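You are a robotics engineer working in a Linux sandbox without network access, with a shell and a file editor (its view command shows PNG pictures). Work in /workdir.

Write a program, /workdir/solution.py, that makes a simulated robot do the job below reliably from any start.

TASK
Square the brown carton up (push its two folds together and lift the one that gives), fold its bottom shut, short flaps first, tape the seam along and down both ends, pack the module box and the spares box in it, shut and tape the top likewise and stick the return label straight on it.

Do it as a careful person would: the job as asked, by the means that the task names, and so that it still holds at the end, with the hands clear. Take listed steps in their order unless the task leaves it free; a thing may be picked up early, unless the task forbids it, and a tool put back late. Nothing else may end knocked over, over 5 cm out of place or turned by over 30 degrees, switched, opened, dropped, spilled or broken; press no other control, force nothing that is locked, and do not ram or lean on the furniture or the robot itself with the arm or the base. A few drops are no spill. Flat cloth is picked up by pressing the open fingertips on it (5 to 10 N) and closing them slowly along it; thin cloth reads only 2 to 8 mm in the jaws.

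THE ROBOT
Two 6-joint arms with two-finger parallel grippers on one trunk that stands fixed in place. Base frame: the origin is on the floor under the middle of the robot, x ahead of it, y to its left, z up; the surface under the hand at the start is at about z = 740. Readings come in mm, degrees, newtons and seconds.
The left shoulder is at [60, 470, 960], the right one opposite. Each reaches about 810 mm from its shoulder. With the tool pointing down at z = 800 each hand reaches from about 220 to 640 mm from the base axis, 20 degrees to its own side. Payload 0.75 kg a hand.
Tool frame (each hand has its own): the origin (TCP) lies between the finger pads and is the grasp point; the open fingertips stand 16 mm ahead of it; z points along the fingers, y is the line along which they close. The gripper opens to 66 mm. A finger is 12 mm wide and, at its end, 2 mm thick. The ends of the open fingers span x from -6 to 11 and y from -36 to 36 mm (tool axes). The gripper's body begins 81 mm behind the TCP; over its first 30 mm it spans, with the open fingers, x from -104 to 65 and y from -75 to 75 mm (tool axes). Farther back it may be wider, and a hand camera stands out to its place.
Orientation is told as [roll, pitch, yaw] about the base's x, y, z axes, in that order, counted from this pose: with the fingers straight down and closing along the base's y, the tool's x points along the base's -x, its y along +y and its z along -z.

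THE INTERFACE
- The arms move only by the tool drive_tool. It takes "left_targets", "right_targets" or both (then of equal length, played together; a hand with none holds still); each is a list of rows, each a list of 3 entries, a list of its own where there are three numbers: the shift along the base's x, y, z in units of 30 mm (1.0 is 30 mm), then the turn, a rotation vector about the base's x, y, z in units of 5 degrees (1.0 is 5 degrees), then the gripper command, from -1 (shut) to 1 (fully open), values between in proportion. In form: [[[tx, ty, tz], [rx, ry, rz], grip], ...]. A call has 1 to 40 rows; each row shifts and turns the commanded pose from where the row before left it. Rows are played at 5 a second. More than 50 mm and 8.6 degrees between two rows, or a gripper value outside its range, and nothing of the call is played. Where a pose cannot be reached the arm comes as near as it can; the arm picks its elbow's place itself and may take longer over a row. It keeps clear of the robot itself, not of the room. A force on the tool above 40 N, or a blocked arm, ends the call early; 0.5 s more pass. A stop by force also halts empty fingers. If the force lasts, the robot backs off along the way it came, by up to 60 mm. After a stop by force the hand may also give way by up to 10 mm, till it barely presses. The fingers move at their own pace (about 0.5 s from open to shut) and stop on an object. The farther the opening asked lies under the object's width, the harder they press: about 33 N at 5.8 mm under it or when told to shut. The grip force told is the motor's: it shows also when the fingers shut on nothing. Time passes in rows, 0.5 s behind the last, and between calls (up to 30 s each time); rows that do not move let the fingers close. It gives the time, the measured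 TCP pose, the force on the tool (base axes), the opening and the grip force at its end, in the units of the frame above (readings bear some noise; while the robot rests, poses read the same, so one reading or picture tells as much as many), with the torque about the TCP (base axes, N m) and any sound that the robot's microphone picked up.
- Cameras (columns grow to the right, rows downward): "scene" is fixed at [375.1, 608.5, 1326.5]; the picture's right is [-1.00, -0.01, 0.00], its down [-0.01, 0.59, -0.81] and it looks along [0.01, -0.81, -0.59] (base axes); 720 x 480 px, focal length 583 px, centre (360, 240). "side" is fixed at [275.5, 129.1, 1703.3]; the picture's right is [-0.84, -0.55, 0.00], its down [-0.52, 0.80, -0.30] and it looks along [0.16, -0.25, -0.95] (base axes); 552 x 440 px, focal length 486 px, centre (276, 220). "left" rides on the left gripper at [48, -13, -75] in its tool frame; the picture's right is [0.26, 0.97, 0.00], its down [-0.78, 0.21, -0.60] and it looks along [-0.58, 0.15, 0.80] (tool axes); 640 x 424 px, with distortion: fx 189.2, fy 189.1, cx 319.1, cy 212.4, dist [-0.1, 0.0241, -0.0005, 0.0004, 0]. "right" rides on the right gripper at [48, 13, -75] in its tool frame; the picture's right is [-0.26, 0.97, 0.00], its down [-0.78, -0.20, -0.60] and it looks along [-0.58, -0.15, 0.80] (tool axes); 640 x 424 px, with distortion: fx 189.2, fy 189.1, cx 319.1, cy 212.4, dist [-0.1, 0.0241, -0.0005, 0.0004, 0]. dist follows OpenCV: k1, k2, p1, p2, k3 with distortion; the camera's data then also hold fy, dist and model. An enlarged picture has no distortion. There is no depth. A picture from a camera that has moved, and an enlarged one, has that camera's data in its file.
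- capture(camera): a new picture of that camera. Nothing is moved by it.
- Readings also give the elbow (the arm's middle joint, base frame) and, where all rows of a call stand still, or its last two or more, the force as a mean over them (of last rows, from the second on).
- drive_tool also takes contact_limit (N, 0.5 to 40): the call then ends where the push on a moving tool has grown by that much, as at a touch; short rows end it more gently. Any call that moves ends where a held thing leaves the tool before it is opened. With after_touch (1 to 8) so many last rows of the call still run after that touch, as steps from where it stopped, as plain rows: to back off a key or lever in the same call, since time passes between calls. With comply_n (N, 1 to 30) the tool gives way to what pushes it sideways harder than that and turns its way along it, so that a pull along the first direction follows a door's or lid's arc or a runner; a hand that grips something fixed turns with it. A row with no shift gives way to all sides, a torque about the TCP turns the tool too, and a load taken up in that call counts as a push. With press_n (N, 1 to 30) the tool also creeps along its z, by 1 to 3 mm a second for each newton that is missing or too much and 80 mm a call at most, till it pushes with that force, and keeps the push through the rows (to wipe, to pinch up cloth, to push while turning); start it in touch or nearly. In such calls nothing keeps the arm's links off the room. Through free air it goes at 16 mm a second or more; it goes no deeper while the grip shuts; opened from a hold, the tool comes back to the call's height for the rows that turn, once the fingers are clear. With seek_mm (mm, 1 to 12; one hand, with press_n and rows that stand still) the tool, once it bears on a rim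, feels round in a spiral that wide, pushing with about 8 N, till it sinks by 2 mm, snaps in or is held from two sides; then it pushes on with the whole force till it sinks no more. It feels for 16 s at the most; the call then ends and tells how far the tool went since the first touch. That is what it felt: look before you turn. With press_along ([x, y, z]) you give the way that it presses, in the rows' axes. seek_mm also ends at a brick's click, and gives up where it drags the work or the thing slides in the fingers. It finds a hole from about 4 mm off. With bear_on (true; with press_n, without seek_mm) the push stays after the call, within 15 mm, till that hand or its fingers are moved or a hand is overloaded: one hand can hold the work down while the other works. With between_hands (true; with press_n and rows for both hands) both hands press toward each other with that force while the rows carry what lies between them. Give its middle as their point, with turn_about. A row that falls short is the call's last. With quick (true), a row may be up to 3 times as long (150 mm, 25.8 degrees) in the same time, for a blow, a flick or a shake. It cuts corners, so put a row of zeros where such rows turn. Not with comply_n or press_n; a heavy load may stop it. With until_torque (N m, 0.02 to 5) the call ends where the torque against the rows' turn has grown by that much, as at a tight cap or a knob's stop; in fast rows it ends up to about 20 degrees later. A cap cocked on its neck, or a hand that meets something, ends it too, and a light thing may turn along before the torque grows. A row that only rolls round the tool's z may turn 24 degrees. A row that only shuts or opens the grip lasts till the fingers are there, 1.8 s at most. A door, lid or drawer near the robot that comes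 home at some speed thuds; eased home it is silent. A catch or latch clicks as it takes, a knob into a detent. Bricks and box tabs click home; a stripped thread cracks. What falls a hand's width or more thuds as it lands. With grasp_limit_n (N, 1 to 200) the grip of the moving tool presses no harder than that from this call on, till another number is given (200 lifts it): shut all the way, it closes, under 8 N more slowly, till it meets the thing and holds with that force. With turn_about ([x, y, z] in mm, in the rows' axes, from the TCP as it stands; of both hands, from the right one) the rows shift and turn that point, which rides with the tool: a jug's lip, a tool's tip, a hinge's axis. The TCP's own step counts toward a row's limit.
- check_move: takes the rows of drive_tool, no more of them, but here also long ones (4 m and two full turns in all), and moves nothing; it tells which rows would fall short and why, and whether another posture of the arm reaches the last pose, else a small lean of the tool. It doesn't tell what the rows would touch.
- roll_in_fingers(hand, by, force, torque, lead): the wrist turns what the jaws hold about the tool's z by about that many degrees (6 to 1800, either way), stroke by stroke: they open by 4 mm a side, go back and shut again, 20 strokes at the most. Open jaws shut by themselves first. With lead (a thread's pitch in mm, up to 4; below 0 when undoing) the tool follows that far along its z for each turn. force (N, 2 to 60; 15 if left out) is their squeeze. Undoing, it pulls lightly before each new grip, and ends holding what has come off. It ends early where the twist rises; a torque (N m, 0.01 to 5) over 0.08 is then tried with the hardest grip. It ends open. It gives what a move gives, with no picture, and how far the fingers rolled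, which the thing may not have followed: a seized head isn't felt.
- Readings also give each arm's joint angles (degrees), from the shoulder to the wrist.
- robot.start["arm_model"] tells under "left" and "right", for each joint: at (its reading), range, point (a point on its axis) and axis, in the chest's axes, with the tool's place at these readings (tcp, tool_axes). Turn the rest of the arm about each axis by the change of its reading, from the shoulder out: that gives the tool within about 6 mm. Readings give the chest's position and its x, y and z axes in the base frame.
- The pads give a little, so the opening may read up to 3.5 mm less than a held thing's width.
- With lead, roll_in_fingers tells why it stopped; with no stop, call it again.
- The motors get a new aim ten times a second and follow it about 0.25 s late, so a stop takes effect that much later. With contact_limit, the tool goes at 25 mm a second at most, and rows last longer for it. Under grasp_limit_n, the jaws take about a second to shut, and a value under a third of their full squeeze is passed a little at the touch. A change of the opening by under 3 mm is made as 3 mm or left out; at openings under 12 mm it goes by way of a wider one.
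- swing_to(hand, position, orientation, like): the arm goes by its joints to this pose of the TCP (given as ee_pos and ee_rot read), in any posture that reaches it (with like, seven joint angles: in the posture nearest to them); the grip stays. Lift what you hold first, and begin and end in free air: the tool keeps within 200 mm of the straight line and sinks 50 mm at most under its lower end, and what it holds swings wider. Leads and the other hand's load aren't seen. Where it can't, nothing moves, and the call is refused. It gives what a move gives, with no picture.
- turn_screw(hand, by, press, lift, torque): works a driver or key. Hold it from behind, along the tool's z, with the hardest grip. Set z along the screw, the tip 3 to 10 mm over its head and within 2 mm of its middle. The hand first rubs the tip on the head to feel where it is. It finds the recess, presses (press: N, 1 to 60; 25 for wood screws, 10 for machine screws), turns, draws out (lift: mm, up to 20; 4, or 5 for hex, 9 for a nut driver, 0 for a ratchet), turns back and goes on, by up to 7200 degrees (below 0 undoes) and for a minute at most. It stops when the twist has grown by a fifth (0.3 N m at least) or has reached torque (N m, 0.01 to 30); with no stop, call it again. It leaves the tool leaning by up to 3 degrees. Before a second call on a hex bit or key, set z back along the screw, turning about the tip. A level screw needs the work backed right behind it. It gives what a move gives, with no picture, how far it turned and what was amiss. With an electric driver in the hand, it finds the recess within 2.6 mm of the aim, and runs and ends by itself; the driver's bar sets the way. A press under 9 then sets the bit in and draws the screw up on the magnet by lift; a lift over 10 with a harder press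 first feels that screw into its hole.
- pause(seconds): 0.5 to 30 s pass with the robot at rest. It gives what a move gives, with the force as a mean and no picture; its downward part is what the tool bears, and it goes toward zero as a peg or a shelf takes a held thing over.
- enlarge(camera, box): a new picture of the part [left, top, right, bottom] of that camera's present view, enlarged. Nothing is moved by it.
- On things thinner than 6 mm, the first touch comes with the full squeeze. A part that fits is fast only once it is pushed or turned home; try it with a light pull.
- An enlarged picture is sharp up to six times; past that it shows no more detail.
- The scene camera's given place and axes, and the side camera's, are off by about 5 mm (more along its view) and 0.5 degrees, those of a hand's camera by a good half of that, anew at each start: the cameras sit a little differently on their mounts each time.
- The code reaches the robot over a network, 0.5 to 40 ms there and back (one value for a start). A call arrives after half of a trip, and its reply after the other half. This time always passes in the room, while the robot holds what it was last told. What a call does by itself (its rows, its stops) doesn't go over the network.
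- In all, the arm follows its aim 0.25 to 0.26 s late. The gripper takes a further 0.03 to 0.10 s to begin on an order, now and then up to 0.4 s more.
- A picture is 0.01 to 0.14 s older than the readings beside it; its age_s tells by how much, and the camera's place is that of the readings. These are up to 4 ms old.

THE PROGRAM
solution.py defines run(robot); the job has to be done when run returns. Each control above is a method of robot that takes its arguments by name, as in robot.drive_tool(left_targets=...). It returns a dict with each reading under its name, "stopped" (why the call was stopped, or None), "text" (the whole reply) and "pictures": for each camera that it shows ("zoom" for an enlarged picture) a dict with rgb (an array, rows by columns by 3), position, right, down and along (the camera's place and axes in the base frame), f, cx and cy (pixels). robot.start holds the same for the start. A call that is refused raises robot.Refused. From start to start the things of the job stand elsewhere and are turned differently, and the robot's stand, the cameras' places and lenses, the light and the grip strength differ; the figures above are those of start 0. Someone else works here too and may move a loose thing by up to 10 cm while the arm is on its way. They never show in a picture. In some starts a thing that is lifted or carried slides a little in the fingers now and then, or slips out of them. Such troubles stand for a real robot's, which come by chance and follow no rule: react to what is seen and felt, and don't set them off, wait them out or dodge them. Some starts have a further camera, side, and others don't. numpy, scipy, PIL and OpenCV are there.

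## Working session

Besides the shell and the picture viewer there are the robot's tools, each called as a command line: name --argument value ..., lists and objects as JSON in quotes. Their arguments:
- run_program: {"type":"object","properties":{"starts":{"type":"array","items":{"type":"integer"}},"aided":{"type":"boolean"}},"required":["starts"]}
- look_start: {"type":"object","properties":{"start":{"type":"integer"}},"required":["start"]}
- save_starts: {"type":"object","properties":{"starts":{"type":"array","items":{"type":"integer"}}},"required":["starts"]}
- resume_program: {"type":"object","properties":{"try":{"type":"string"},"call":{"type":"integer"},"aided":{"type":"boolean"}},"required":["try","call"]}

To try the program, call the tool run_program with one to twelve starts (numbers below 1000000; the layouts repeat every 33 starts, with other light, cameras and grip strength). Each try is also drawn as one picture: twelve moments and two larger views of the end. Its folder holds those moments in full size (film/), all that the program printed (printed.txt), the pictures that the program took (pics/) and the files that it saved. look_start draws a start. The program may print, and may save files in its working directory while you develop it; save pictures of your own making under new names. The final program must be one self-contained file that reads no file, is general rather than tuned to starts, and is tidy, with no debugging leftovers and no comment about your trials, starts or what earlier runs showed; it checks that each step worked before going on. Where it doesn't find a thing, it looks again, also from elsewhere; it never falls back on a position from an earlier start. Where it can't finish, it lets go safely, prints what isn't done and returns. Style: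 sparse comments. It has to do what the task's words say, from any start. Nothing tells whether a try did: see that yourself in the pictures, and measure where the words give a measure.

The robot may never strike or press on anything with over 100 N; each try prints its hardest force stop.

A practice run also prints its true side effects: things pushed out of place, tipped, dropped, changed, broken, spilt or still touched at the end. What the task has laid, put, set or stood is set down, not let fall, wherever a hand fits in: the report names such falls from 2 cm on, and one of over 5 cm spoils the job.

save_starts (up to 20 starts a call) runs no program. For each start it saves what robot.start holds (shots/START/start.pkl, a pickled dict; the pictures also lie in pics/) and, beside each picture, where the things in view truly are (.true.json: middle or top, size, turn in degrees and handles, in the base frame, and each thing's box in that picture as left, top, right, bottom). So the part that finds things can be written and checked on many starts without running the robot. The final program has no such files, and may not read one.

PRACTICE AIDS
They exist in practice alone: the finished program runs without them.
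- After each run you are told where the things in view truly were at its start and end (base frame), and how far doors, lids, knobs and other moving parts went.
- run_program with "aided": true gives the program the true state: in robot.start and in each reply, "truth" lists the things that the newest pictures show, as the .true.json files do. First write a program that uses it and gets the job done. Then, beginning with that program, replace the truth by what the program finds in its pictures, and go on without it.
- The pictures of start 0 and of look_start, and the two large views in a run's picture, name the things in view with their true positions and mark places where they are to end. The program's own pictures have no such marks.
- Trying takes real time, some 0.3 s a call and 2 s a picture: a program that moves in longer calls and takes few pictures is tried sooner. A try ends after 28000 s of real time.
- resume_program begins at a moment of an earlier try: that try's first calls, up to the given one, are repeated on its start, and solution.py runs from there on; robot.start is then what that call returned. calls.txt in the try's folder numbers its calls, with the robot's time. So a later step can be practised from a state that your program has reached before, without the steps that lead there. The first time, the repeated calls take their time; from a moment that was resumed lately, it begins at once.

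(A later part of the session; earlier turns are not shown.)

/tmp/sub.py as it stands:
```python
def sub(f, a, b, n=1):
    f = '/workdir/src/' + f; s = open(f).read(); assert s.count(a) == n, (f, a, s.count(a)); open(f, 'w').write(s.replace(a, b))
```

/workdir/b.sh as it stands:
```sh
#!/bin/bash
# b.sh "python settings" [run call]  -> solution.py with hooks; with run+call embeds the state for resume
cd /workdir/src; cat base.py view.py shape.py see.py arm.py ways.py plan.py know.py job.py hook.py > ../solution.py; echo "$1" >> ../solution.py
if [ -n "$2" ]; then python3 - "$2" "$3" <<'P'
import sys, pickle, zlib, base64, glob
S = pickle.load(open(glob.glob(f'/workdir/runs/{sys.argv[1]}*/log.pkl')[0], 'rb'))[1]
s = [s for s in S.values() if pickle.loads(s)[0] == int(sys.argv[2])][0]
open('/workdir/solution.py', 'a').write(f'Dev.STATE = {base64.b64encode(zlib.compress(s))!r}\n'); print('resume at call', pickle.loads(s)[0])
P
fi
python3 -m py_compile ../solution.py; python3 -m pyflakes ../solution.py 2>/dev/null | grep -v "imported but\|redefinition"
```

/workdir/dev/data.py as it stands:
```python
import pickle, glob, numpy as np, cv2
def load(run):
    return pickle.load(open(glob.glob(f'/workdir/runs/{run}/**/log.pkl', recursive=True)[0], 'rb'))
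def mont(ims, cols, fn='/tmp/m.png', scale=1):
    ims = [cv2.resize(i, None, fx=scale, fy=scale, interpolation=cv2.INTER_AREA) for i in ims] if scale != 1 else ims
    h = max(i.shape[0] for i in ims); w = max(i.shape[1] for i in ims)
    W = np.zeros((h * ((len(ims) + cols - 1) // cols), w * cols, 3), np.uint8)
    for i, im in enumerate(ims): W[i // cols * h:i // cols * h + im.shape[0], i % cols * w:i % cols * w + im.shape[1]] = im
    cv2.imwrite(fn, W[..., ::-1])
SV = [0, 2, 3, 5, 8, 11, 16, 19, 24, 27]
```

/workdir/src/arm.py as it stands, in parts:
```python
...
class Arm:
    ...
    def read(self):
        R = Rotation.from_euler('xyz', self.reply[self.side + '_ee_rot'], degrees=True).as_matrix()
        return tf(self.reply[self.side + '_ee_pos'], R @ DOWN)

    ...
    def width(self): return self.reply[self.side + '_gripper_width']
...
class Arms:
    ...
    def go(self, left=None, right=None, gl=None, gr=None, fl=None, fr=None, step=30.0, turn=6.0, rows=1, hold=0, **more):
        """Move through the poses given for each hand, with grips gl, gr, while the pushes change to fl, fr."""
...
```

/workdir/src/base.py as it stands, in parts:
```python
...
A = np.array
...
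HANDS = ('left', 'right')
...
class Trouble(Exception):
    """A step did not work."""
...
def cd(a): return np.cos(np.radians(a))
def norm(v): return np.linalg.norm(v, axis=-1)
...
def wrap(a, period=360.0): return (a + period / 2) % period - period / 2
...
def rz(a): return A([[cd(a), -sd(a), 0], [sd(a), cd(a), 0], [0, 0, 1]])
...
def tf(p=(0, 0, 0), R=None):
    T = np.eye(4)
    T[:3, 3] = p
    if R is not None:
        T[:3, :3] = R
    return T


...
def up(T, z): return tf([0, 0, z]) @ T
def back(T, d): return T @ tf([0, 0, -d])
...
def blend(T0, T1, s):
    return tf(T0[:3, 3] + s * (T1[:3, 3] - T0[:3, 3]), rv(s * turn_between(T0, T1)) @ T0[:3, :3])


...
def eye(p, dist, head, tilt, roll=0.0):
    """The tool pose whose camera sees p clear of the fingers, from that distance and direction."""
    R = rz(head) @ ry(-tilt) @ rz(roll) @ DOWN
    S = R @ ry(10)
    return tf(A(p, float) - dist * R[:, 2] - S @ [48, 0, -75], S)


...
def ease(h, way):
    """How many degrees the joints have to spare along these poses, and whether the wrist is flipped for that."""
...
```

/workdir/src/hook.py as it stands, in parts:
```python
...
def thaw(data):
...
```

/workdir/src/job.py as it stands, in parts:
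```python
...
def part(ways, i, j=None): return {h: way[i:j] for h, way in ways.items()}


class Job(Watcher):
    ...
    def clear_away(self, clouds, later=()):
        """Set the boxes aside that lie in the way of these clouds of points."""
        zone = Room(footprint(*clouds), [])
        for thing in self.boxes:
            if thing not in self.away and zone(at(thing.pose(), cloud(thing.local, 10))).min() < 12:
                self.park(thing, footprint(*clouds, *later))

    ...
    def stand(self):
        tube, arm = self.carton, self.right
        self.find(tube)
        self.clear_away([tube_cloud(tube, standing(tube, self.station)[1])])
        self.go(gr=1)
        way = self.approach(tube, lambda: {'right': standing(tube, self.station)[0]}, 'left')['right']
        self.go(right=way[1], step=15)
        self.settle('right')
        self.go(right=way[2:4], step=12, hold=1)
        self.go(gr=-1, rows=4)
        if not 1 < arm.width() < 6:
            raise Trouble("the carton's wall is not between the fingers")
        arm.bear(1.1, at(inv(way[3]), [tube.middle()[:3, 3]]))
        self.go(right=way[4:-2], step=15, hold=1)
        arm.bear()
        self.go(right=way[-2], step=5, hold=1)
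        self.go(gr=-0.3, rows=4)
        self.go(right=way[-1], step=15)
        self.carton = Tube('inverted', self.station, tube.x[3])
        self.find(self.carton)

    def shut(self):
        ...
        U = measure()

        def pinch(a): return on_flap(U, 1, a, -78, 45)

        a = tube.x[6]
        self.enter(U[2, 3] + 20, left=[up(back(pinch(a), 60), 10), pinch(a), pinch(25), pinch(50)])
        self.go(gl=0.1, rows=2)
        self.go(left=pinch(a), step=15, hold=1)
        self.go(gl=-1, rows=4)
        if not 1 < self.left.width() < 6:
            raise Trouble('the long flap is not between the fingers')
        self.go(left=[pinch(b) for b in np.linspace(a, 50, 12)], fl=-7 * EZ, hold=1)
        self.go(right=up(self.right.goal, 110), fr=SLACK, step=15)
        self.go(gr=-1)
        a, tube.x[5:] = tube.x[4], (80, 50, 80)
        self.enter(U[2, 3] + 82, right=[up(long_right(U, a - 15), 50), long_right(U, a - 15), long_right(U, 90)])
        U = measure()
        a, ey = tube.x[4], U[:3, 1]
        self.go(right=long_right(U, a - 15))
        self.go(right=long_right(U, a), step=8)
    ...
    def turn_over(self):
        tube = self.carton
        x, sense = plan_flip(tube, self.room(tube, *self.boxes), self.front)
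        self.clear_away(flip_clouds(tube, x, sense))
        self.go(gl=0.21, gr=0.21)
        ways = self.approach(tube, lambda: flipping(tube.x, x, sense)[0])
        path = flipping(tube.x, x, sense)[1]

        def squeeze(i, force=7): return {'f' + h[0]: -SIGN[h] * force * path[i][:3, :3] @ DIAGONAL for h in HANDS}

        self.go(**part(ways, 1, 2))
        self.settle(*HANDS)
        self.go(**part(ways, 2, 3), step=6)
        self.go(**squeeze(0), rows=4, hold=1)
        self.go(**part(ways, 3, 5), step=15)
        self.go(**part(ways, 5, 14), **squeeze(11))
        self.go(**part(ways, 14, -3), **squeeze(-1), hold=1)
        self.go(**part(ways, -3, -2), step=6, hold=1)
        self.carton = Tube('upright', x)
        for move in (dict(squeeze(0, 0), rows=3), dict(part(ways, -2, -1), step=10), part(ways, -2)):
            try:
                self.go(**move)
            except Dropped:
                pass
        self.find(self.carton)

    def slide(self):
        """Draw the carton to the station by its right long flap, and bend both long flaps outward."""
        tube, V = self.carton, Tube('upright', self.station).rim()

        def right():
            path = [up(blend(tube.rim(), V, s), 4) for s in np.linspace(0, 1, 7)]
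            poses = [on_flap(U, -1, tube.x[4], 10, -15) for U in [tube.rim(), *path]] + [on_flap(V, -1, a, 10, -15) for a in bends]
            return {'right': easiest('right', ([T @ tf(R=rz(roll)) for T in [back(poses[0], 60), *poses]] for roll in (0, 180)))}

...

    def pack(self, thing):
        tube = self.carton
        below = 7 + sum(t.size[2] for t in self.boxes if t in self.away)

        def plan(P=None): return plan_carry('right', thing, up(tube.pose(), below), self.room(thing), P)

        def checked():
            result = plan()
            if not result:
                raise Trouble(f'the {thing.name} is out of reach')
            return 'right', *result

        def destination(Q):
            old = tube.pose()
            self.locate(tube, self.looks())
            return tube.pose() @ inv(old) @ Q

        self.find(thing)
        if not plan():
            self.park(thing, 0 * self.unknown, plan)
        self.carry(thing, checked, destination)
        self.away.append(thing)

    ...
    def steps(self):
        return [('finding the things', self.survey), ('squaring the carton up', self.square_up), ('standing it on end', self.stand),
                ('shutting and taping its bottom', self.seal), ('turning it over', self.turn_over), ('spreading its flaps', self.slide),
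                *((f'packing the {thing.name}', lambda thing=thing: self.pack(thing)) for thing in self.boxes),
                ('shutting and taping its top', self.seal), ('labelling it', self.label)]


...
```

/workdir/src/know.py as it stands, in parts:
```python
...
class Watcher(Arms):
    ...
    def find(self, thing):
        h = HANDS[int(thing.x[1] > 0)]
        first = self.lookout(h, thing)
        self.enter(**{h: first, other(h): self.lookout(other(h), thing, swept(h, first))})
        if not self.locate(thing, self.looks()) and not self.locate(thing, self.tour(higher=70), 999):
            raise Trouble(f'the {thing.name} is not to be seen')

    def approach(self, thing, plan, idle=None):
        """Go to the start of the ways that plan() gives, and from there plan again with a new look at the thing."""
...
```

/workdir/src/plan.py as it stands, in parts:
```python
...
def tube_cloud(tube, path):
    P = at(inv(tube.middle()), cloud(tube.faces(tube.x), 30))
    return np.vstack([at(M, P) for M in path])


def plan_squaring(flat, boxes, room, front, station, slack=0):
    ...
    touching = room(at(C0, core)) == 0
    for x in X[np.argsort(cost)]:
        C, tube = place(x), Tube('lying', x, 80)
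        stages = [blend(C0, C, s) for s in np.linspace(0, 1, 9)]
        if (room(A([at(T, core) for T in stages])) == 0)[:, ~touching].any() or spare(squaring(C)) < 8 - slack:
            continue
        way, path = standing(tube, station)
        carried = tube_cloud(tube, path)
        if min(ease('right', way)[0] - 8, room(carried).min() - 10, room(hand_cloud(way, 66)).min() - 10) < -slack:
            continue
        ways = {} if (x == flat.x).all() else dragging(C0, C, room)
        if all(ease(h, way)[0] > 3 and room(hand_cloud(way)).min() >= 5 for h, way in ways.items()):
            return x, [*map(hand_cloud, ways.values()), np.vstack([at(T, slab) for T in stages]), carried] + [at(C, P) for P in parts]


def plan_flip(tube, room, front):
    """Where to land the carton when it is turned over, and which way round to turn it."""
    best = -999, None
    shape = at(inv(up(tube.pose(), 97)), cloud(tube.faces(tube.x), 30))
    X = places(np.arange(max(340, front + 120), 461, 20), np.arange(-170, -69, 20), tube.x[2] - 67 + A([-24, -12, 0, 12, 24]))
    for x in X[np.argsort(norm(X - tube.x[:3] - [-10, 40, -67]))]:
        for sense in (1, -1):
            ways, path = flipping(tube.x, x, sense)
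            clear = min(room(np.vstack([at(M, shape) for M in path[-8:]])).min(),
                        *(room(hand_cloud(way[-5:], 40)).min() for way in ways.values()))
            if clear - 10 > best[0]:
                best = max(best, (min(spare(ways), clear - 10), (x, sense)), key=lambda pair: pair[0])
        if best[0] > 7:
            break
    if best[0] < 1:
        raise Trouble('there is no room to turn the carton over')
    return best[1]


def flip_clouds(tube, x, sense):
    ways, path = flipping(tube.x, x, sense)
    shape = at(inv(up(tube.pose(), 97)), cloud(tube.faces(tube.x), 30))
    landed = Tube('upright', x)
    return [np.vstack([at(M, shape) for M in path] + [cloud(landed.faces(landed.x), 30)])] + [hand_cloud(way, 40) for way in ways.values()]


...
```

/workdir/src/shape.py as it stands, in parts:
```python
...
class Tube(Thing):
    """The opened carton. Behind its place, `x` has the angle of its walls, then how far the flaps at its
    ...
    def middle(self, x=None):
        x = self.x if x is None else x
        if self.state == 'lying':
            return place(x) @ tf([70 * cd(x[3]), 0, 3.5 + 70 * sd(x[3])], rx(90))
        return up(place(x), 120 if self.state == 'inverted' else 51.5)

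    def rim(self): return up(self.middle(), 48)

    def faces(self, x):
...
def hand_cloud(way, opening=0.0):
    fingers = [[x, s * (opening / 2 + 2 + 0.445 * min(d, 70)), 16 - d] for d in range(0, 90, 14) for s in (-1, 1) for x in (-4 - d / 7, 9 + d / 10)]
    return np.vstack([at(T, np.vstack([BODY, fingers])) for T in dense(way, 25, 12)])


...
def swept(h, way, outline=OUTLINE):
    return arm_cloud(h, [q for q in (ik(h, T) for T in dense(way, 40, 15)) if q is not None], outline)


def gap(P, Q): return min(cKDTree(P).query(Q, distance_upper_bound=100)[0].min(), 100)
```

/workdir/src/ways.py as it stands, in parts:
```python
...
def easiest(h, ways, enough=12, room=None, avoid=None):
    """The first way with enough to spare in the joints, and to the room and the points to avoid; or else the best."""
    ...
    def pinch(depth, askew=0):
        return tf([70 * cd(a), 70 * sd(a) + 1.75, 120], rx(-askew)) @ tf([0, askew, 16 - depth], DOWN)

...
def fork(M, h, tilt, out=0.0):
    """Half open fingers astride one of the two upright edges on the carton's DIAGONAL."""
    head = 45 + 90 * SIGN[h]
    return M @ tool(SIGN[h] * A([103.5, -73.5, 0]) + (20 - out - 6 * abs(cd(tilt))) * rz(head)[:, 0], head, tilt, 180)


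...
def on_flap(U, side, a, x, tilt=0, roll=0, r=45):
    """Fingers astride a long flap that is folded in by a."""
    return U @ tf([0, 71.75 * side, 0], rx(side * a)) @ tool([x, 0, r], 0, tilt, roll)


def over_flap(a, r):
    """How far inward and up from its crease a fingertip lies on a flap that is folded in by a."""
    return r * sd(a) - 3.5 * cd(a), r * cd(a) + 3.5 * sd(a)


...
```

resume_program --try "086_start28" --call 102 --aided true

```text
start 28: the program ran to its end; ended at 490 s after 130 calls; force stops 0; side effects: rc carton right is still touched; rc carton back is still touched; rc carton left is still touched; picture: runs/088_start28/film.png
truly, at the start (base frame, mm): brown carton middle [359.0, -160.0, 742.0], turned -90.0 degrees; module box middle [288.0, 29.0, 755.0], turned 1.0 degrees; brown carton inside top [317.0, -160.0, 813.0], turned -90.0 degrees; spares box middle [296.0, 159.0, 756.0], turned -97.0 degrees; return label middle [446.0, 105.0, 815.0], turned -68.0 degrees; label feeder middle [477.0, 117.0, 777.0], turned -68.0 degrees; brown carton back wall middle [358.0, -300.0, 751.0], turned to 178.0 degrees (shut 90.0, open 0.0); brown carton left wall middle [359.0, -130.0, 748.0], turned to 2.0 degrees (shut 90.0, open 0.0); brown carton back bottom flap middle [274.0, -300.0, 751.0], turned to 0.0 degrees (shut 90.0, open 0.0); brown carton back top flap middle [442.0, -301.0, 751.0], turned to 0.0 degrees (shut 90.0, open 0.0); brown carton right wall middle [358.0, -330.0, 744.0], turned to 2.0 degrees (shut 90.0, open 0.0); brown carton front bottom flap middle [275.0, -160.0, 742.0], turned to 0.0 degrees (shut 90.0, open 0.0); brown carton left bottom flap middle [279.0, -130.0, 748.0],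 turned to 0.0 degrees (shut 90.0, open 0.0); power socket middle [325.0, 310.0, 749.0], turned 3.0 degrees; guide pin middle [390.0, 310.0, 753.0], turned -87.0 degrees; brown carton front top flap middle [443.0, -161.0, 742.0], turned to 0.0 degrees (shut 90.0, open 0.0)
truly, at the end (base frame, mm): brown carton middle [411.0, -187.0, 1015.0], turned -79.0 degrees; module box middle [450.0, 271.0, 755.0], turned 23.0 degrees; spares box middle [296.0, 159.0, 756.0], turned -97.0 degrees; return label middle [446.0, 105.0, 815.0], turned -68.0 degrees; brown carton left wall middle [388.0, -63.0, 1014.0], turned to 90.9 degrees (shut 90.0, open 0.0); brown carton right wall middle [419.0, -229.0, 898.0], turned to 90.9 degrees (shut 90.0, open 0.0); brown carton right top flap middle [340.0, -244.0, 899.0], turned to -0.0 degrees (shut 90.0, open 0.0); brown carton left top flap middle [309.0, -79.0, 1014.0], turned to 0.0 degrees (shut 90.0, open 0.0); brown carton back wall middle [395.0, -105.0, 897.0], turned to 89.1 degrees (shut 90.0, open 0.0); brown carton left bottom flap middle [436.0, -84.0, 993.0], turned to 89.9 degrees (shut 90.0, open 0.0); brown carton right bottom flap middle [457.0, -192.0, 919.0], turned to 89.9 degrees (shut 90.0, open 0.0); brown carton front top flap middle [329.0, -202.0, 1015.0], turned to 1.2 degrees (shut 90.0, open 0.0); brown carton back top flap middle [313.0, -121.0, 898.0], turned to -0.2 degrees (shut 90.0, open 0.0); brown carton back bottom flap middle [446.0, -116.0, 927.0], turned to 90.3 degrees (shut 90.0, open 0.0); brown carton front bottom flap middle [455.0, -158.0, 985.0], turned to 90.2 degrees (shut 90.0, open 0.0); label feeder middle [477.0, 117.0, 777.0], turned -68.0 degrees
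truly, parts that move: brown carton back wall turns from 90 (shut) to 0 (open) degrees: 178 at the start, 45 to 178 on the way, 89.1 at the end; brown carton left wall turns from 90 (shut) to 0 (open) degrees: 2 at the start, 2 to 135 on the way, 90.9 at the end; brown carton back bottom flap turns from 90 (shut) to 0 (open) degrees: 0 at the start, -0.9 to 90.3 on the way, 90.3 at the end; brown carton back top flap turns from 90 (shut) to 0 (open) degrees: 0 at the start, -1.2 to 5.2 on the way, -0.2 at the end; brown carton right wall turns from 90 (shut) to 0 (open) degrees: 2 at the start, 2 to 135 on the way, 90.9 at the end; brown carton front bottom flap turns from 90 (shut) to 0 (open) degrees: 0 at the start, -0.3 to 90.4 on the way, 90.2 at the end; brown carton left bottom flap turns from 90 (shut) to 0 (open) degrees: 0 at the start, 0 to 113 on the way, 89.9 at the end; brown carton front top flap turns from 90 (shut) to 0 (open) degrees: 0 at the start, -0.8 to 9.2 on the way, 1.2 at the end
[229] 4 stopped in row 21 (right hand): the held thing left the tool; the commanded pose is now the measured one
Not done 4
```

```bash
cd /workdir; ./L 088 0
```

```text
[102] STEP 2 standing it on end
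[103] stand:1405 l [299 -106 1012] e[1 0 2] F[-5 13 -3] | r [252 -305 1011] e[0 -2 1] F[5 6 3]
[106] SEE carton lying [344 -210 -93 79 0 0 0 0] m0.92 n216 err [-2 1 0 0 0 0 0 0] z740 a79 up1.00
[107] stand:1407 r [251 -305 1011] e[-1 -1 1] F[3 1 0] o
[108] stand:1408 l [274 -52 953] e[0 1 -3] 1d F[4 -12 -1] | r [209 -229 964] e[-2 1 -2] F[2 -6 1] o
[111] SEE carton lying [344 -210 -93 79 0 0 0 0] m0.89 n164 err [-2 1 0 -1 0 0 0 0] z740 a79 up1.00
[112] stand:1408 r [209 -228 964] e[-2 2 -2] F[0 -1 0] o
[113] stand:1409 r [217 -231 903] e[-2 -1 0] F[-2 2 3] o
[114] stand:1410 r [219 -231 903] e[0 -1 -1] F[0 -4 2] o
[115] stand:1411 r [335 -238 902] e[1 -1 0] F[-2 -4 4] o
[116] stand:1412 r [335 -237 903] e[2 1 0] F[-1 -2 3] w2.5
[117] stand:1416 r [442 -142 910] e[3 -4 3] 1d F[-12 -9 -3] w2.5
[118] stand:1418 r [442 -142 895] e[3 -3 3] F[2 2 6] w2.5
[119] stand:1419 r [442 -142 894] e[2 -3 2] F[-2 -1 3] w23.5
[120] stand:1420 r [442 -143 1001] e[2 -4 4] F[-10 -9 -4] w23.5
[121] stand:1422 r [286 -262 1058] e[-2 0 0] F[4 5 4] w23.5
[122] stand:1422 l [325 -65 1058] e[0 1 0] F[-8 14 -7]
[125] SEE carton inverted [380 -173 -47 80 1 3 4 4] m0.89 n263 err [-1 1 0 1 1 3 3 3] z859 up-1.000
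[125] STEP 3 shutting and taping its bottom
[125] MARK shut
[126] shut:1437 l [325 -65 1059] e[0 1 1] F[-6 13 -6] | r [286 -264 1058] e[-2 -1 0] F[4 2 2] o
[127] shut:1438 l [272 -111 1024] e[1 0 -2] F[1 -1 3] | r [436 -238 1008] e[-1 -1 1] F[-8 -4 -3] o
[130] SEE carton inverted [380 -172 -47 79 -1 -1 4 5] m0.85 n229 err [-1 2 0 0 -1 -1 3 4] z859 up-1.000
[131] shut:1438 l [272 -111 1024] e[1 0 -2] F[0 0 2] | r [436 -238 1008] e[0 -1 1] F[-6 -4 -3] o
[132] shut:1438 l [271 -111 959] e[0 0 2] F[0 -1 4] | r [436 -238 958] e[-1 -1 1] F[1 1 4] o
[133] shut:1441 l [279 -122 960] e[-1 0 1] F[-4 15 -2] | r [428 -230 957] e[0 -2 -2] F[9 4 -1] o
[134] shut:1442 l [289 -134 962] e[-1 -2 4] 1d F[-6 14 0] | r [418 -219 957] e[-1 0 -1] 1d F[13 4 0] o
[135] shut:1443 l [311 -148 890] e[3 3 -7] 1d F[5 -18 1] | r [388 -187 889] e[-2 0 -2] F[1 3 7] o
[136] shut:1445 r [379 -179 875] e[0 -3 -3] F[2 1 6] o
[137] shut:1446 l [279 -121 1000] e[-2 1 -4] F[1 -3 -2] | r [379 -180 871] e[-1 -4 -7] 1d F[-2 -4 4] o
[140] SEE carton inverted [374 -171 -42 87 -2 101 4 100] m0.88 n211 err [-1 2 1 0 -1 -19 5 -7] z859 up-1.000
[141] shut:1453 l [337 -39 1003] e[1 0 -2] 1d F[4 -13 1]
[142] shut:1454 l [338 -38 1004] e[2 0 -2] F[6 -13 0] w36.0
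[143] shut:1455 l [368 -67 953] e[1 0 0] F[-5 9 0] w36.0
[144] shut:1456 l [368 -68 953] e[1 -1 0] F[-6 12 0] w2.5
[145] shut:1459 l [346 -93 941] e[3 1 4] 2d F[-2 5 11] w3.0
[146] shut:1460 r [379 -177 986] e[-1 -1 -2] F[1 1 -5] o
[147] shut:1461 r [378 -176 987] e[-1 0 -1] F[2 2 -4]
[148] shut:1463 r [311 -257 1013] e[0 -1 0] F[9 4 2]
[151] SEE carton inverted [377 -172 -43 87 -2 86 49 80] m0.88 n186 err [-1 1 0 0 -1 -7 -1 -4] z860 up-1.000
[152] shut:1466 r [316 -256 963] e[0 -1 0] 1d F[1 0 4]
[153] shut:1467 r [330 -242 964] e[1 -2 -2] F[-7 -4 -3]
[154] shut:1468 l [347 -93 936] e[4 0 -1] F[3 -1 10] w2.5 | r [347 -230 963] e[5 -3 -1] 1d F[-8 -8 0]
[155] shut:1469 l [355 -83 949] e[-3 -2 1] F[4 -17 -1] w2.5 | r [367 -205 910] e[3 -2 -1] F[8 2 17]
[156] shut:1471 l [355 -83 949] e[-3 -2 1] F[-2 3 -1] o
[157] shut:1472 l [354 -119 967] e[1 0 2] F[-5 14 -1] o
[158] shut:1473 l [342 -131 914] e[4 4 1] 2d F[3 -6 24] o
[159] shut:1474 r [365 -203 1009] e[1 -1 -3] 1d F[2 -1 -6]
[160] shut:1476 r [287 -258 1047] e[0 0 1] F[5 5 3]
[163] SEE carton inverted [381 -173 -37 88 91 90 90 90] m0.70 n140 err [3 5 4 -3 0 0 0 0] z859 up-1.000
[163] MARK tape
[164] take_g:1483 r [287 -259 1047] e[0 -1 1] F[4 4 5] w49.5
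[165] take_g:1484 r [443 -362 932] e[-40 220 121] 73d F[0 -1 4] w49.5
[166] take_g:1484 r [485 -584 810] e[3 -1 -1] F[-3 2 3] w49.5
[169] SEE tape gun [512 -563 6] m0.86 n176 err [-1 1 0] z769 t0
[170] take_g:1484 r [485 -582 809] e[2 0 -2] F[-3 2 3] w49.5
[171] take_g:1485 r [481 -583 782] e[0 0 -1] F[-7 3 4] w49.5
[172] take_g:1487 r [481 -585 752] e[0 -2 -2] F[-5 2 6] w49.5
[173] take_g:1488 r [482 -585 753] e[0 -2 -2] F[-5 3 5] w21.8
[174] take_g:1493 r [484 -582 812] e[1 1 1] 1d F[8 -4 -12] w21.8
[175] HELD tape gun [2 -1.2 -1.7] [0 0.8 0.2] err centre [0 1 1] handle [0 3 1]
[176] tape:1515 r [589 -360 1116] e[9 -27 63] 30d F[-10 1 -8] w21.8
[177] tape:1515 r [579 -334 1055] e[0 -1 2] F[1 0 -2] w21.8
[180] HELD tape gun [0 0.1 1.7] [0.3 0 0.3] err centre [3 1 0] handle [3 2 0]
[181] tape:1518 r [584 -338 991] e[0 -1 3] F[-2 1 -1] w21.8
[182] tape:1519 r [583 -338 989] e[-1 0 0] F[1 0 1] w21.8
[183] tape:1520 r [570 -326 982] e[-1 1 -6] 1d F[18 -2 -7] w21.8
[184] tape:1521 l [342 -131 914] e[4 4 0] 1d F[-5 13 17] o | r [567 -325 983] e[-4 2 -5] 1d F[19 -5 -6] w22.0 heard: rip
[185] tape:1522 r [566 -322 1025] e[-5 5 -6] 2d F[7 -3 -10] w22.0 heard: rip
[186] tape:1523 l [342 -131 914] e[3 4 0] 1d F[1 -3 21] o | r [556 -306 1057] e[-9 16 -3] 3d F[11 -1 -6] w22.0 heard: rip
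[187] tape:1524 r [518 -278 1069] e[-5 7 -4] 2d F[16 1 -3] w22.0
[188] tape:1525 r [501 -265 1071] e[-5 4 -6] 2d F[13 1 2] w22.0
[189] tape:1526 r [449 -219 1085] e[-6 5 -6] 2d F[12 4 2] w21.8 heard: rip, rip
[190] tape:1527 l [339 -134 937] e[1 0 -6] 1d F[1 -3 -5] o
[191] tape:1528 l [364 -89 943] e[2 1 0] F[-8 10 0] w33.0
[192] tape:1529 l [364 -90 916] e[2 0 4] 1d F[2 -1 4] w33.0
[193] tape:1530 l [364 -89 914] e[2 1 3] F[6 -7 22] w33.0
[194] tape:1531 r [244 -40 1066] e[-6 2 -5] 1d F[2 -10 -2] w21.8 heard: rip, rip, rip, rip, rip, rip
[195] tape:1532 l [365 -87 915] e[2 3 3] 1d F[3 -3 22] w33.0 | r [198 2 1008] e[0 -2 -1] F[1 -2 -1] w21.8
[196] tape:1533 r [203 -4 1010] e[-1 -2 1] 1d F[-7 17 -4] w22.0 heard: rip
[197] tape:1534 r [204 -5 973] e[0 -3 4] 2d F[-6 5 1] w22.0 heard: rip
[198] tape:1535 r [256 -50 1023] e[-2 -1 6] 2d F[-6 15 0] w22.5
[199] tape:1536 l [366 -86 915] e[3 4 3] F[0 2 18] w33.0 | r [230 -25 1008] e[2 -2 -3] F[1 -10 -4] w22.5
[200] tape:1537 r [415 -189 1151] e[2 -2 -3] F[-7 -5 -10] w22.2 heard: snap
[200] MARK put_gun
[201] put_gu:1497 r [504 -378 1018] e[22 205 207] 83d F[3 0 -2] w22.0
[202] put_gu:1497 r [484 -582 812] e[1 1 1] 1d F[-4 2 1] w21.8
[203] put_gu:1498 r [483 -583 784] e[2 1 2] 1d F[-7 2 1] w21.8
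[204] put_gu:1501 r [480 -582 753] e[-1 1 -3] F[-7 2 7] w22.0
[205] put_gu:1502 r [482 -582 753] e[1 1 -2] F[-6 0 3] w50.0
[206] put_gu:1504 r [482 -582 809] e[-1 0 -2] F[7 -3 -7] w50.0
[207] tape:1539 l [365 -88 920] e[3 2 -6] 1d F[2 -2 -6] w33.0
[208] tape:1540 l [366 -87 967] e[3 3 -4] 1d F[1 -2 -6] o
[209] seal:1546 l [324 -65 1045] e[1 0 -1] F[2 -4 -3] o | r [340 -274 957] e[53 -12 -89] 82d F[0 0 -7] w50.0
[210] seal:1546 l [324 -65 1047] e[1 0 1] F[3 -5 -3] o | r [285 -264 1046] e[-1 -2 1] 1d F[2 2 -2] w50.0
[213] SEE carton inverted [385 -171 -39 90 90 90 90 90] m0.85 n217 err [0 0 0 -1 0 0 0 0] z859 up-1.000
[213] STEP 4 turning it over
[214] turn_o:1552 l [324 -64 1050] e[0 1 4] F[4 -8 1] w40.0 | r [285 -263 1047] e[-2 -1 1] F[0 0 -2] w40.0
[215] turn_o:1553 l [451 -32 1010] e[1 0 -2] 1d F[6 -11 -3] w40.0
[216] turn_o:1553 hop l [408 -41 966] e[-42 -9 -46] 51d F[-1 1 2] w40.0
[217] turn_o:1553 r [469 -299 1048] e[0 -1 -6] 1d F[-2 -2 2] w40.0
[218] turn_o:1553 hop r [511 -285 1038] e[41 13 -17] 44d F[-7 -2 0] w40.0
[219] turn_o:1553 l [348 -20 895] e[-1 0 -2] 1d F[0 0 2] w40.0 | r [421 -323 897] e[1 -1 0] 1d F[2 -1 3] w40.0
[222] SEE carton inverted [382 -169 -40 91 90 90 90 90] m0.90 n157 err [-3 2 0 0 0 0 0 0] z859 up-1.000
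[223] turn_o:1553 l [348 -19 894] e[-1 1 -3] 1d F[0 0 3] w40.0 | r [420 -322 897] e[0 -1 0] 1d F[2 0 4] w40.0
[224] turn_o:1558 l [350 -29 837] e[0 1 0] F[-4 7 4] w40.0 | r [421 -313 837] e[1 -1 0] F[2 0 4] w40.0
[225] turn_o:1559 r [419 -312 836] e[0 0 -1] F[0 0 2] w40.0
[226] turn_o:1560 l [354 -64 836] e[1 1 -1] F[-7 10 3] w40.2 | r [418 -283 835] e[3 -6 -2] 1d F[10 -3 -1] w40.0
[227] turn_o:1561 l [354 -66 836] e[1 -1 -1] 1d F[-8 16 6] w40.5 | r [419 -283 836] e[4 -6 -1] 2d F[11 -9 -2] w40.5
[228] turn_o:1562 l [351 -66 901] e[-2 -1 -6] 1d F[-2 7 -6] w40.2 | r [419 -281 907] e[3 -4 0] 1d F[6 -7 -7] w40.8
[229] turn_o:1563 l [357 -43 958] e[5 2 -2] F[-1 1 2] w40.2 | r [395 -259 958] e[2 -3 -2] 1d F[0 0 -1] w39.5 stopped: stopped in row 21 (right hand): the held thing left the tool; the commanded pose i
[229] TROUBLE stopped in row 21 (right hand): the held thing left the tool; the commanded pose is now the measured one turn_over:1563 go:769 check:788
[232] MARK let_go
```

```bash
cd /workdir/src; PYTHONPATH=/tmp python3 - <<'E'
from sub import sub
sub('ways.py', '(20 - out - 6 * abs(cd(tilt)))', '(33 - out - 6 * abs(cd(tilt)))')
sub('ways.py', 'Half open fingers astride', 'Open fingers astride')
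sub('plan.py', 'hand_cloud(way[-5:], 40)', 'hand_cloud(way[-5:], 66)')
sub('plan.py', 'hand_cloud(way, 40)', 'hand_cloud(way, 66)')
sub('job.py', 'self.go(gl=0.21, gr=0.21)', 'self.go(gl=1, gr=1)')
E
cd ..; ./b.sh "Dev.tries = 1; Dev.override = ('lying','inverted','upright')" 088 213
```

```text
resume at call 213
```

resume_program --try "088_start28" --call 213 --aided true

```text
start 28: the program ran to its end; ended at 515 s after 34 calls; force stops 0; side effects: none; picture: runs/089_start28/film.png
truly, at the start (base frame, mm): brown carton middle [359.0, -160.0, 742.0], turned -90.0 degrees; module box middle [288.0, 29.0, 755.0], turned 1.0 degrees; brown carton inside top [317.0, -160.0, 813.0], turned -90.0 degrees; spares box middle [296.0, 159.0, 756.0], turned -97.0 degrees; return label middle [446.0, 105.0, 815.0], turned -68.0 degrees; label feeder middle [477.0, 117.0, 777.0], turned -68.0 degrees; brown carton back wall middle [358.0, -300.0, 751.0], turned to 178.0 degrees (shut 90.0, open 0.0); brown carton left wall middle [359.0, -130.0, 748.0], turned to 2.0 degrees (shut 90.0, open 0.0); brown carton back bottom flap middle [274.0, -300.0, 751.0], turned to 0.0 degrees (shut 90.0, open 0.0); brown carton back top flap middle [442.0, -301.0, 751.0], turned to 0.0 degrees (shut 90.0, open 0.0); brown carton right wall middle [358.0, -330.0, 744.0], turned to 2.0 degrees (shut 90.0, open 0.0); brown carton front bottom flap middle [275.0, -160.0, 742.0], turned to 0.0 degrees (shut 90.0, open 0.0); brown carton left bottom flap middle [279.0, -130.0, 748.0], turned to 0.0 degrees (shut 90.0, open 0.0); power socket middle [325.0, 310.0, 749.0], turned 3.0 degrees; guide pin middle [390.0, 310.0, 753.0], turned -87.0 degrees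; brown carton front top flap middle [443.0, -161.0, 742.0], turned to 0.0 degrees (shut 90.0, open 0.0)
truly, at the end (base frame, mm): brown carton middle [425.0, -169.0, 790.0], turned -123.0 degrees; module box middle [450.0, 271.0, 755.0], turned 23.0 degrees; spares box middle [296.0, 159.0, 756.0], turned -97.0 degrees; return label middle [446.0, 105.0, 815.0], turned -68.0 degrees; brown carton right top flap middle [310.0, -215.0, 870.0], turned to -0.0 degrees (shut 90.0, open 0.0); brown carton back top flap middle [305.0, -89.0, 874.0], turned to -0.2 degrees (shut 90.0, open 0.0); brown carton left top flap middle [420.0, -43.0, 870.0], turned to 0.0 degrees (shut 90.0, open 0.0); brown carton front top flap middle [424.0, -168.0, 874.0], turned to 1.2 degrees (shut 90.0, open 0.0); brown carton right wall middle [310.0, -215.0, 790.0], turned to 90.8 degrees (shut 90.0, open 0.0); brown carton back wall middle [305.0, -89.0, 790.0], turned to 89.2 degrees (shut 90.0, open 0.0); brown carton left wall middle [420.0, -43.0, 790.0], turned to 90.8 degrees (shut 90.0, open 0.0); brown carton right bottom flap middle [330.0, -185.0, 746.0], turned to 89.9 degrees (shut 90.0, open 0.0); brown carton back bottom flap middle [335.0, -108.0, 742.0], turned to 90.3 degrees (shut 90.0, open 0.0); brown carton left bottom flap middle [400.0, -73.0, 746.0], turned to 89.9 degrees (shut 90.0, open 0.0); brown carton front bottom flap middle [395.0, -149.0, 742.0], turned to 90.2 degrees (shut 90.0, open 0.0); label feeder middle [477.0, 117.0, 777.0], turned -68.0 degrees
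truly, parts that move: brown carton back wall turns from 90 (shut) to 0 (open) degrees: 178 at the start, 89 to 178 on the way, 89.2 at the end; brown carton left wall turns from 90 (shut) to 0 (open) degrees: 2 at the start, 2 to 91 on the way, 90.8 at the end; brown carton back bottom flap turns from 90 (shut) to 0 (open) degrees: 0 at the start, -0.9 to 90.3 on the way, 90.3 at the end; brown carton back top flap turns from 90 (shut) to 0 (open) degrees: 0 at the start, -1.2 to 5.2 on the way, -0.2 at the end; brown carton right wall turns from 90 (shut) to 0 (open) degrees: 2 at the start, 2 to 91 on the way, 90.8 at the end; brown carton front bottom flap turns from 90 (shut) to 0 (open) degrees: 0 at the start, -0.3 to 90.4 on the way, 90.2 at the end; brown carton left bottom flap turns from 90 (shut) to 0 (open) degrees: 0 at the start, 0 to 113 on the way, 89.9 at the end; brown carton front top flap turns from 90 (shut) to 0 (open) degrees: 0 at the start, 0 to 1.4 on the way, 1.2 at the end
[244] 5 the right arm cannot get there
Not done 5
```

```bash
cd /workdir; ./L 089 220
```

```text
[222] SEE carton inverted [382 -169 -40 91 90 90 90 90] m0.90 n164 err [-3 2 0 0 0 0 0 0] z859 up-1.000
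[223] turn_o:1553 l [350 -32 894] e[0 1 -3] 1d F[0 0 2] o | r [420 -312 896] e[1 -3 -1] 1d F[1 0 3] o
[224] turn_o:1558 l [350 -43 838] e[-1 0 1] F[-5 8 4] o | r [419 -300 837] e[1 -1 0] F[2 -2 3] o
[225] turn_o:1559 l [351 -44 836] e[0 -1 -1] F[-7 7 4] o | r [419 -299 836] e[1 0 -1] F[2 -1 3] o
[226] turn_o:1559 l [352 -44 837] e[1 0 0] F[0 -1 -5] o | r [418 -299 836] e[0 0 -1] F[-8 0 4] o
[227] turn_o:1560 l [355 -75 836] e[1 3 -1] F[-7 11 4] o | r [417 -269 835] e[3 -5 -2] 1d F[8 -4 -4] o
[228] turn_o:1561 l [355 -77 836] e[1 1 -1] 1d F[-8 17 4] o | r [417 -269 835] e[3 -5 -2] 1d F[10 -9 -5] o
[229] turn_o:1562 l [352 -78 896] e[-2 0 -11] 2d F[-3 7 -8] o | r [418 -268 908] e[4 -4 1] 1d F[3 -7 -6] o
[230] turn_o:1563 l [358 -57 965] e[4 1 2] 1d F[4 1 -6] o | r [390 -244 954] e[0 -1 -3] 1d F[12 -7 -9] o
[231] turn_o:1564 l [360 -32 832] e[6 0 2] 1d F[1 4 3] o | r [366 -225 830] e[-1 3 0] 1d F[2 -8 3] o
[232] turn_o:1565 l [361 -31 815] e[8 1 5] 1d F[-2 12 7] o | r [365 -224 813] e[-2 4 3] 1d F[-6 -8 9] o
[233] turn_o:1569 l [360 -30 811] e[6 2 1] 1d F[-2 3 3] o | r [365 -225 809] e[-2 3 -1] 1d F[-7 -1 4] o
[234] turn_o:1569 l [343 3 806] e[-1 1 -4] 1d F[7 -8 -7] o | r [378 -260 808] e[1 1 -2] F[-5 0 2] o
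[235] turn_o:1569 l [345 2 905] e[2 0 -5] 1d F[0 0 -6] o | r [378 -260 909] e[1 2 -1] F[-1 1 -6] o
[236] turn_o:1572 l [368 -7 945] e[0 -1 -2] F[-4 6 2] o
[237] turn_o:1572 hop l [403 3 962] e[35 9 15] 15d F[2 -1 -5] o
[238] turn_o:1572 r [472 -208 1025] e[2 -1 -2] F[10 4 -1] o
[239] turn_o:1572 hop r [435 -228 1024] e[-36 -21 -4] 18d F[8 6 -1] o
[240] turn_o:1572 l [304 -19 1002] e[-1 -1 1] F[-4 11 -3] o | r [277 -224 1001] e[-1 -1 0] F[6 6 0] o
[243] SEE carton upright [364 -128 -122 90 0 -2 2 9] m0.90 n217 err [-1 1 1 1 0 -2 1 9] z790 up1.000
[243] STEP 5 spreading its flaps
[244] slide:1584 l [304 -19 1002] e[0 -1 1] F[-4 10 -4] w40.0 | r [276 -224 1001] e[-1 -1 0] F[3 3 -1] w40.0
[244] TROUBLE the right arm cannot get there slide:1585 approach:1248 enter:816
[247] MARK let_go
```

```bash
cd /workdir; cat dev/off.py; grep -n "def " dev/job2.py dev/job3.py; sed -n '/def slide/,/^def [a-z]*(b/p' dev/job3.py dev/job2.py | head -40
```

```text
import time, sys
from data import *
for f in ('base', 'view', 'shape', 'see', 'ways', 'plan'): exec(open(f'/workdir/src/{f}.py').read())
np.set_printoptions(suppress=True, linewidth=220, precision=1)
def read(r, h): return tf(r[h + '_ee_pos'], Rotation.from_euler('xyz', r[h + '_ee_rot'], degrees=True).as_matrix() @ DOWN)
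def view(e, cams):
    h = e['h']; p = e['r']['pictures'][h]
    if h not in HANDS: return View(p, cams[h])
    T = read(e['r'], h); rough = np.delete(A(e['r'][h + '_joint angles'], float), 2)
    return View(p, cams[h], follow(h, T, rough), T)
def truth(L):
    t = {}
    for e in L: t.update({x['name']: x for x in e['r'].get('truth', [])})
    return t
def overlay(v, things, scale=1, found=None):
    img = cv2.resize(np.clip(v.rgb * v.camera.gain, 0, 255).astype(np.uint8), None, fx=scale, fy=scale, interpolation=cv2.INTER_CUBIC)
    E = outline(v, v.pose(), np.concatenate([t.faces(t.x) for t in things]), np.concatenate([t.kinds for t in things]))
    for pts, col in ((E[2], (255, 0, 255)),) + (((found[2], (255, 255, 0)),) if found else ()):
        for u in pts: cv2.circle(img, tuple((((u + 0.5) * scale - 0.5) * 16).round().astype(int)), 14, col, -1, cv2.LINE_AA, 4)
    return img
PAL = A([(170,120,70),(90,150,120),(0,200,0),(255,140,0),(255,120,190),(0,60,255),(150,190,240),(128,128,128),(0,0,0),(255,255,255)], np.float32)
def painted(v): return (v.image()[..., :-3] @ PAL).astype(np.uint8)
def survey_views(run):
    L = load(run); cams = {c: Camera(c) for c in (*HANDS, 'scene')}
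    for c in cams: cams[c].balance([e['r']['pictures'][c]['rgb'] for e in L if e['h'] == c and e['tag'] in ('', 'survey')])
    return L, cams, [view(e, cams) for e in L if e['tag'] in ('', 'survey')]
def make(): return [flat_carton(), box('module box', 'pink', (160, 52, 30)), box('spares box', 'green', (95, 50, 32)), tape_gun(), label_feeder()]
TN = ['brown carton', 'module box', 'spares box', 'blue tape gun', 'return label']
dev/job2.py:1:def fork(M, h, k, tilt, roll, out=0., w=40.):
dev/job2.py:5:def flip_way(M, spot, sense, roll=180, lean=35, high=960):
dev/job2.py:9:    def pose(s, z): 
dev/job2.py:14:def flip(b, U, spot):
dev/job2.py:18:    def squeeze(i, f=7):
dev/job2.py:29:def on_flap(U, s, a, x, tilt=0, roll=0, r=45):
dev/job2.py:32:def back(T, d): return T @ tf([0, 0, -d])
dev/job2.py:33:def best(h, ways): return max(ways, key=lambda w: ease(h, w)[0])
dev/job2.py:34:def slide(b, U, V):
dev/job2.py:47:def thing(b, name):
dev/job2.py:49:def carry(b, h, P, Q, size, high):
dev/job2.py:51:    def way(yaw, turn, tilt):
dev/job3.py:1:def shut(b, U, a0):
dev/job3.py:3:    def R(a, r=55):
dev/job3.py:5:    def L(a):
dev/job3.py:19:    def F(a):
dev/job3.py:24:    def H(a):
dev/job3.py:30:def tape(b, G):
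dev/job3.py:35:    def see(X, z=0):
def slide(b, U, V):
    Us = [blend(U, V, s) for s in np.linspace(0, 1, 7)]
    R = lambda U, a, roll: on_flap(U, -1, a, 10, -15, roll)
    L = lambda a: on_flap(V, 1, a, -70, 45)
    way = best('right', [[back(R(U, 0, r), 60), R(U, 0, r)] + [up(R(u, 0, r), 4) for u in Us] + [R(V, a, r) for a in range(0, -61, -10)] for r in (0, 180)])
    b.go(gr=0.2, gl=0.2); b.enter(floor=U[2, 3] + 90, right=way); b.go(right=way[1], step=15, hold=1); b.go(gr=-1, rows=4)
    b.go(right=way[2:10], step=20, hold=1); true_pose(b)
    lw = [back(L(0), 60)] + [L(a) for a in range(0, -61, -10)]
    b.say('HIT', [round(apart(l, r, 40, 0)) for l, r in zip(lw[1:], way[9:])])
    b.enter(floor=U[2, 3] + 60, left=lw); b.go(left=lw[1], step=15, hold=1); b.go(gl=-1, rows=4)
    b.go(left=lw[2:], right=way[10:], hold=1); true_pose(b)
    b.go(left=lw[-2:3:-1], right=way[-2:11:-1]); b.go(gl=0.3, gr=0.3, rows=3)
    b.go(**{h: back(b.cmd[h], 60) for h in HANDS}); return true_pose(b)
def thing(b, name):
```

```bash
cd /workdir; cat > dev/st.py <<'E'
import glob, time, sys, json
from PIL import Image
for f in 'base view shape see arm ways plan know job hook'.split(): exec(open(f'/workdir/src/{f}.py').read())
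np.set_printoptions(suppress=True, linewidth=220, precision=1)
def rundir(run): return glob.glob(f'/workdir/runs/{run}*')[0]
def state(run, n):
    S = pickle.load(open(rundir(run) + '/log.pkl', 'rb'))[1]
    d = thaw([s for s in S.values() if pickle.loads(s)[0] == n][0])[2]
    job = object.__new__(Job); job.__dict__.update(d); return job
def sees(run): return thaw(open(rundir(run) + '/log.pkl', 'rb').read())[0]
E
cd dev; cat > /tmp/t.py <<'E'
exec(open('/workdir/dev/st.py').read())
job = state('089', 243); tube = job.carton; print(tube.x, job.station)
bends = range(0, -61, -10); V = Tube('upright', job.station).rim()
path = [up(blend(tube.rim(), V, s), 4) for s in np.linspace(0, 1, 7)]
for x in (10, -30, 40):
  for tilt in (-30, -15, 0, 15, 30):
    poses = [on_flap(U, -1, tube.x[4], x, tilt) for U in [tube.rim(), *path]] + [on_flap(V, -1, a, x, tilt) for a in bends]
    print(x, tilt, [[round(ease('right', [T @ tf(R=rz(roll)) for T in w])[0]) for w in ([back(poses[0], 60), *poses], [back(poses[0], 60), *poses[:8]], poses[8:])] for roll in (0, 180)])
E
python3 /tmp/t.py
```

```text
[ 365.  -128.9 -122.6   89.2   -0.2   -0.     1.2    0. ] [ 380. -178.  -46.]
10 -30 [[-99, -44, 27], [-60, 26, 25]]
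10 -15 [[-99, -23, 18], [-72, 35, 11]]
10 0 [[-99, -5, -30], [-92, 37, -30]]
10 15 [[-5, -5, 12], [14, 26, 14]]
10 30 [[-24, -5, 15], [-3, -3, 15]]
-30 -30 [[-99, -43, 22], [-64, 29, 22]]
-30 -15 [[-99, -22, 15], [-77, 36, 12]]
-30 0 [[-38, -5, -92], [-38, 37, -38]]
-30 15 [[-5, -5, 11], [17, 17, 17]]
-30 30 [[-99, -99, 15], [-99, -99, 15]]
40 -30 [[-96, -44, 31], [-57, 24, 24]]
40 -15 [[-99, -23, 21], [-69, 34, 11]]
40 0 [[-99, -5, 0], [-87, 37, -5]]
40 15 [[-5, -5, 12], [13, 31, 13]]
40 30 [[-13, -13, 19], [8, 8, 19]]
```

```bash
cd /workdir/src; PYTHONPATH=/tmp python3 - <<'E'
from sub import sub
s = open('job.py').read()
i, j = s.index('    def slide(self):'), s.index('    def pack(self, thing):')
s = s[:i] + '''    def pinch(self, *hands):
        self.go(**{'g' + h[0]: -1 for h in hands}, rows=4)
        if not all(1 < self.arm[h].width() < 6 for h in hands):
            raise Trouble('the card is not between the fingers')

    def unpinch(self, *hands):
        self.go(**{'g' + h[0]: 0.1 for h in hands}, rows=3)
        self.go(**{h: back(self.arm[h].goal, 60) for h in hands})

    def slide(self):
        """Draw the open carton to the station, if it is not there."""
        tube = self.carton
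        for _ in range(3):
            tube.face(self.station[2])
            if norm(tube.x[:2] - self.station[:2]) < 22 and abs(tube.x[2] - self.station[2]) < 9:
                return
            self.clear_away([tube_cloud(tube, [tube.middle(), tube.middle([*self.station, 90])])])
            self.go(gr=0.2)
            way = self.approach(tube, lambda: {'right': sliding(tube, self.station)}, 'left')['right']
            self.go(right=way[1], step=15, hold=1)
            self.pinch('right')
            self.go(right=way[2:], step=20, hold=1)
            tube.x[:3] = self.station
            self.unpinch('right')
            self.find(tube)
        raise Trouble('the carton does not come along')

    def spread(self):
        """Bend both long flaps outward."""
        tube = self.carton
        self.go(gl=0.2, gr=0.2)
        ways = self.approach(tube, lambda: spreading(tube))
        self.go(**part(ways, 1, 2), step=15, hold=1)
        self.pinch(*HANDS)
        self.go(**part(ways, 2), hold=1)
        self.go(**{h: way[-2:-5:-1] for h, way in ways.items()})
        tube.x[[4, 6]] = -27
        self.unpinch(*HANDS)
        self.find(tube)

    def open_up(self):
        self.slide()
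        self.spread()
        self.slide()

''' + s[j:]
open('job.py', 'w').write(s)
sub('job.py', "('spreading its flaps', self.slide)", "('spreading its flaps', self.open_up)")
sub('job.py', '''        self.go(gr=-1, rows=4)
        if not 1 < arm.width() < 6:
            raise Trouble("the carton's wall is not between the fingers")
''', '''        self.pinch('right')
''')
sub('job.py', '''        self.go(gl=-1, rows=4)
        if not 1 < self.left.width() < 6:
            raise Trouble('the long flap is not between the fingers')
''', '''        self.pinch('left')
''')
sub('ways.py', '''def over_flap(a, r):''', '''def sliding(tube, station):
    """The right hand takes a long flap and draws the carton to the station."""
    U, V = tube.rim(), tube.rim([*station, 90])
    path = [U] + [up(blend(U, V, s), 3) for s in np.linspace(0, 1, 7)] + [V]
    grips = (on_flap(np.eye(4), side, tube.x[5 + side], 0, tilt, roll) for side in (-1, 1) for tilt in (0, -15, 15, -30, 30) for roll in (0, 180))
    return easiest('right', ([back(U @ G, 60)] + [T @ G for T in path] for G in grips))


def spreading(tube):
    def way(side, *grip):
        poses = [on_flap(tube.rim(), side, a, *grip) for a in np.linspace(tube.x[5 + side], -60, 7)]
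        return [back(poses[0], 60), *poses]

    left = easiest('left', (way(1, x, tilt, 0, 52) for x, tilt in ((-50, 35), (-50, 45), (-40, 25))), 8)
    return {'left': left, 'right': easiest('right', (way(-1, 25, tilt, roll) for tilt in (-15, -30, -22) for roll in (0, 180)), 8)}


def over_flap(a, r):''')
sub('shape.py', '''    def rim(self): return up(self.middle(), 48)
''', '''    def rim(self, x=None): return up(self.middle(x), 48)

    def face(self, yaw):
        """Of the two equal ways to name the carton's sides, take the one nearer to that yaw."""
        if abs(wrap(self.x[2] - yaw)) > 90:
            self.x[4:] = np.roll(self.x[4:], 2)
        self.x[2] = yaw + wrap(self.x[2] - yaw, 180)
''')
E
cat > /tmp/t.py <<'E'
exec(open('/workdir/dev/st.py').read())
for sx in (380, 415, 430):
  for d in ((0,0,0), (15,15,8), (-15,15,-8), (15,-15,-8), (-15,-15,8)):
    t = Tube('upright', A([sx,-178,-46])+d); w = spreading(t)
    print(sx, d, [round(ease(h, w[h])[0]) for h in HANDS], [round(gap(swept('left',[a], hand_cloud([np.eye(4)], 40)), swept('right',[b], hand_cloud([np.eye(4)], 40)))) for a, b in zip(w['left'], w['right'])][:4], end=' | ')
    t = Tube('upright', A([sx,-128,-115])+2*A(d)); print(round(ease('right', sliding(t, [sx,-178,-46]))[0]))
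E
python3 /tmp/t.py
```

```text
380 (0, 0, 0) [22, 19] [100, 83, 100, 100] | 38
380 (15, 15, 8) [28, 29] [100, 83, 100, 100] | 22
380 (-15, 15, -8) [18, 13] [100, 83, 100, 100] | 35
380 (15, -15, -8) [15, 16] [100, 96, 100, 100] | 37
380 (-15, -15, 8) [26, 23] [100, 83, 100, 100] | 20
415 (0, 0, 0) [17, 26] [100, 83, 100, 100] | 38
415 (15, 15, 8) [23, 32] [100, 83, 100, 100] | 25
415 (-15, 15, -8) [12, 19] [100, 83, 100, 100] | 36
415 (15, -15, -8) [8, 22] [100, 96, 100, 100] | 37
415 (-15, -15, 8) [23, 30] [100, 83, 100, 100] | 24
430 (0, 0, 0) [14, 29] [100, 83, 100, 100] | 38
430 (15, 15, 8) [21, 32] [100, 83, 100, 100] | 27
430 (-15, 15, -8) [8, 20] [100, 83, 100, 100] | 36
430 (15, -15, -8) [4, 25] [100, 96, 100, 100] | 37
430 (-15, -15, 8) [21, 32] [100, 83, 100, 100] | 26
```

```bash
cd /workdir; ./b.sh "Dev.tries = 1; Dev.override = ('lying','inverted','upright')" 089 243
```

```text
resume at call 243
```

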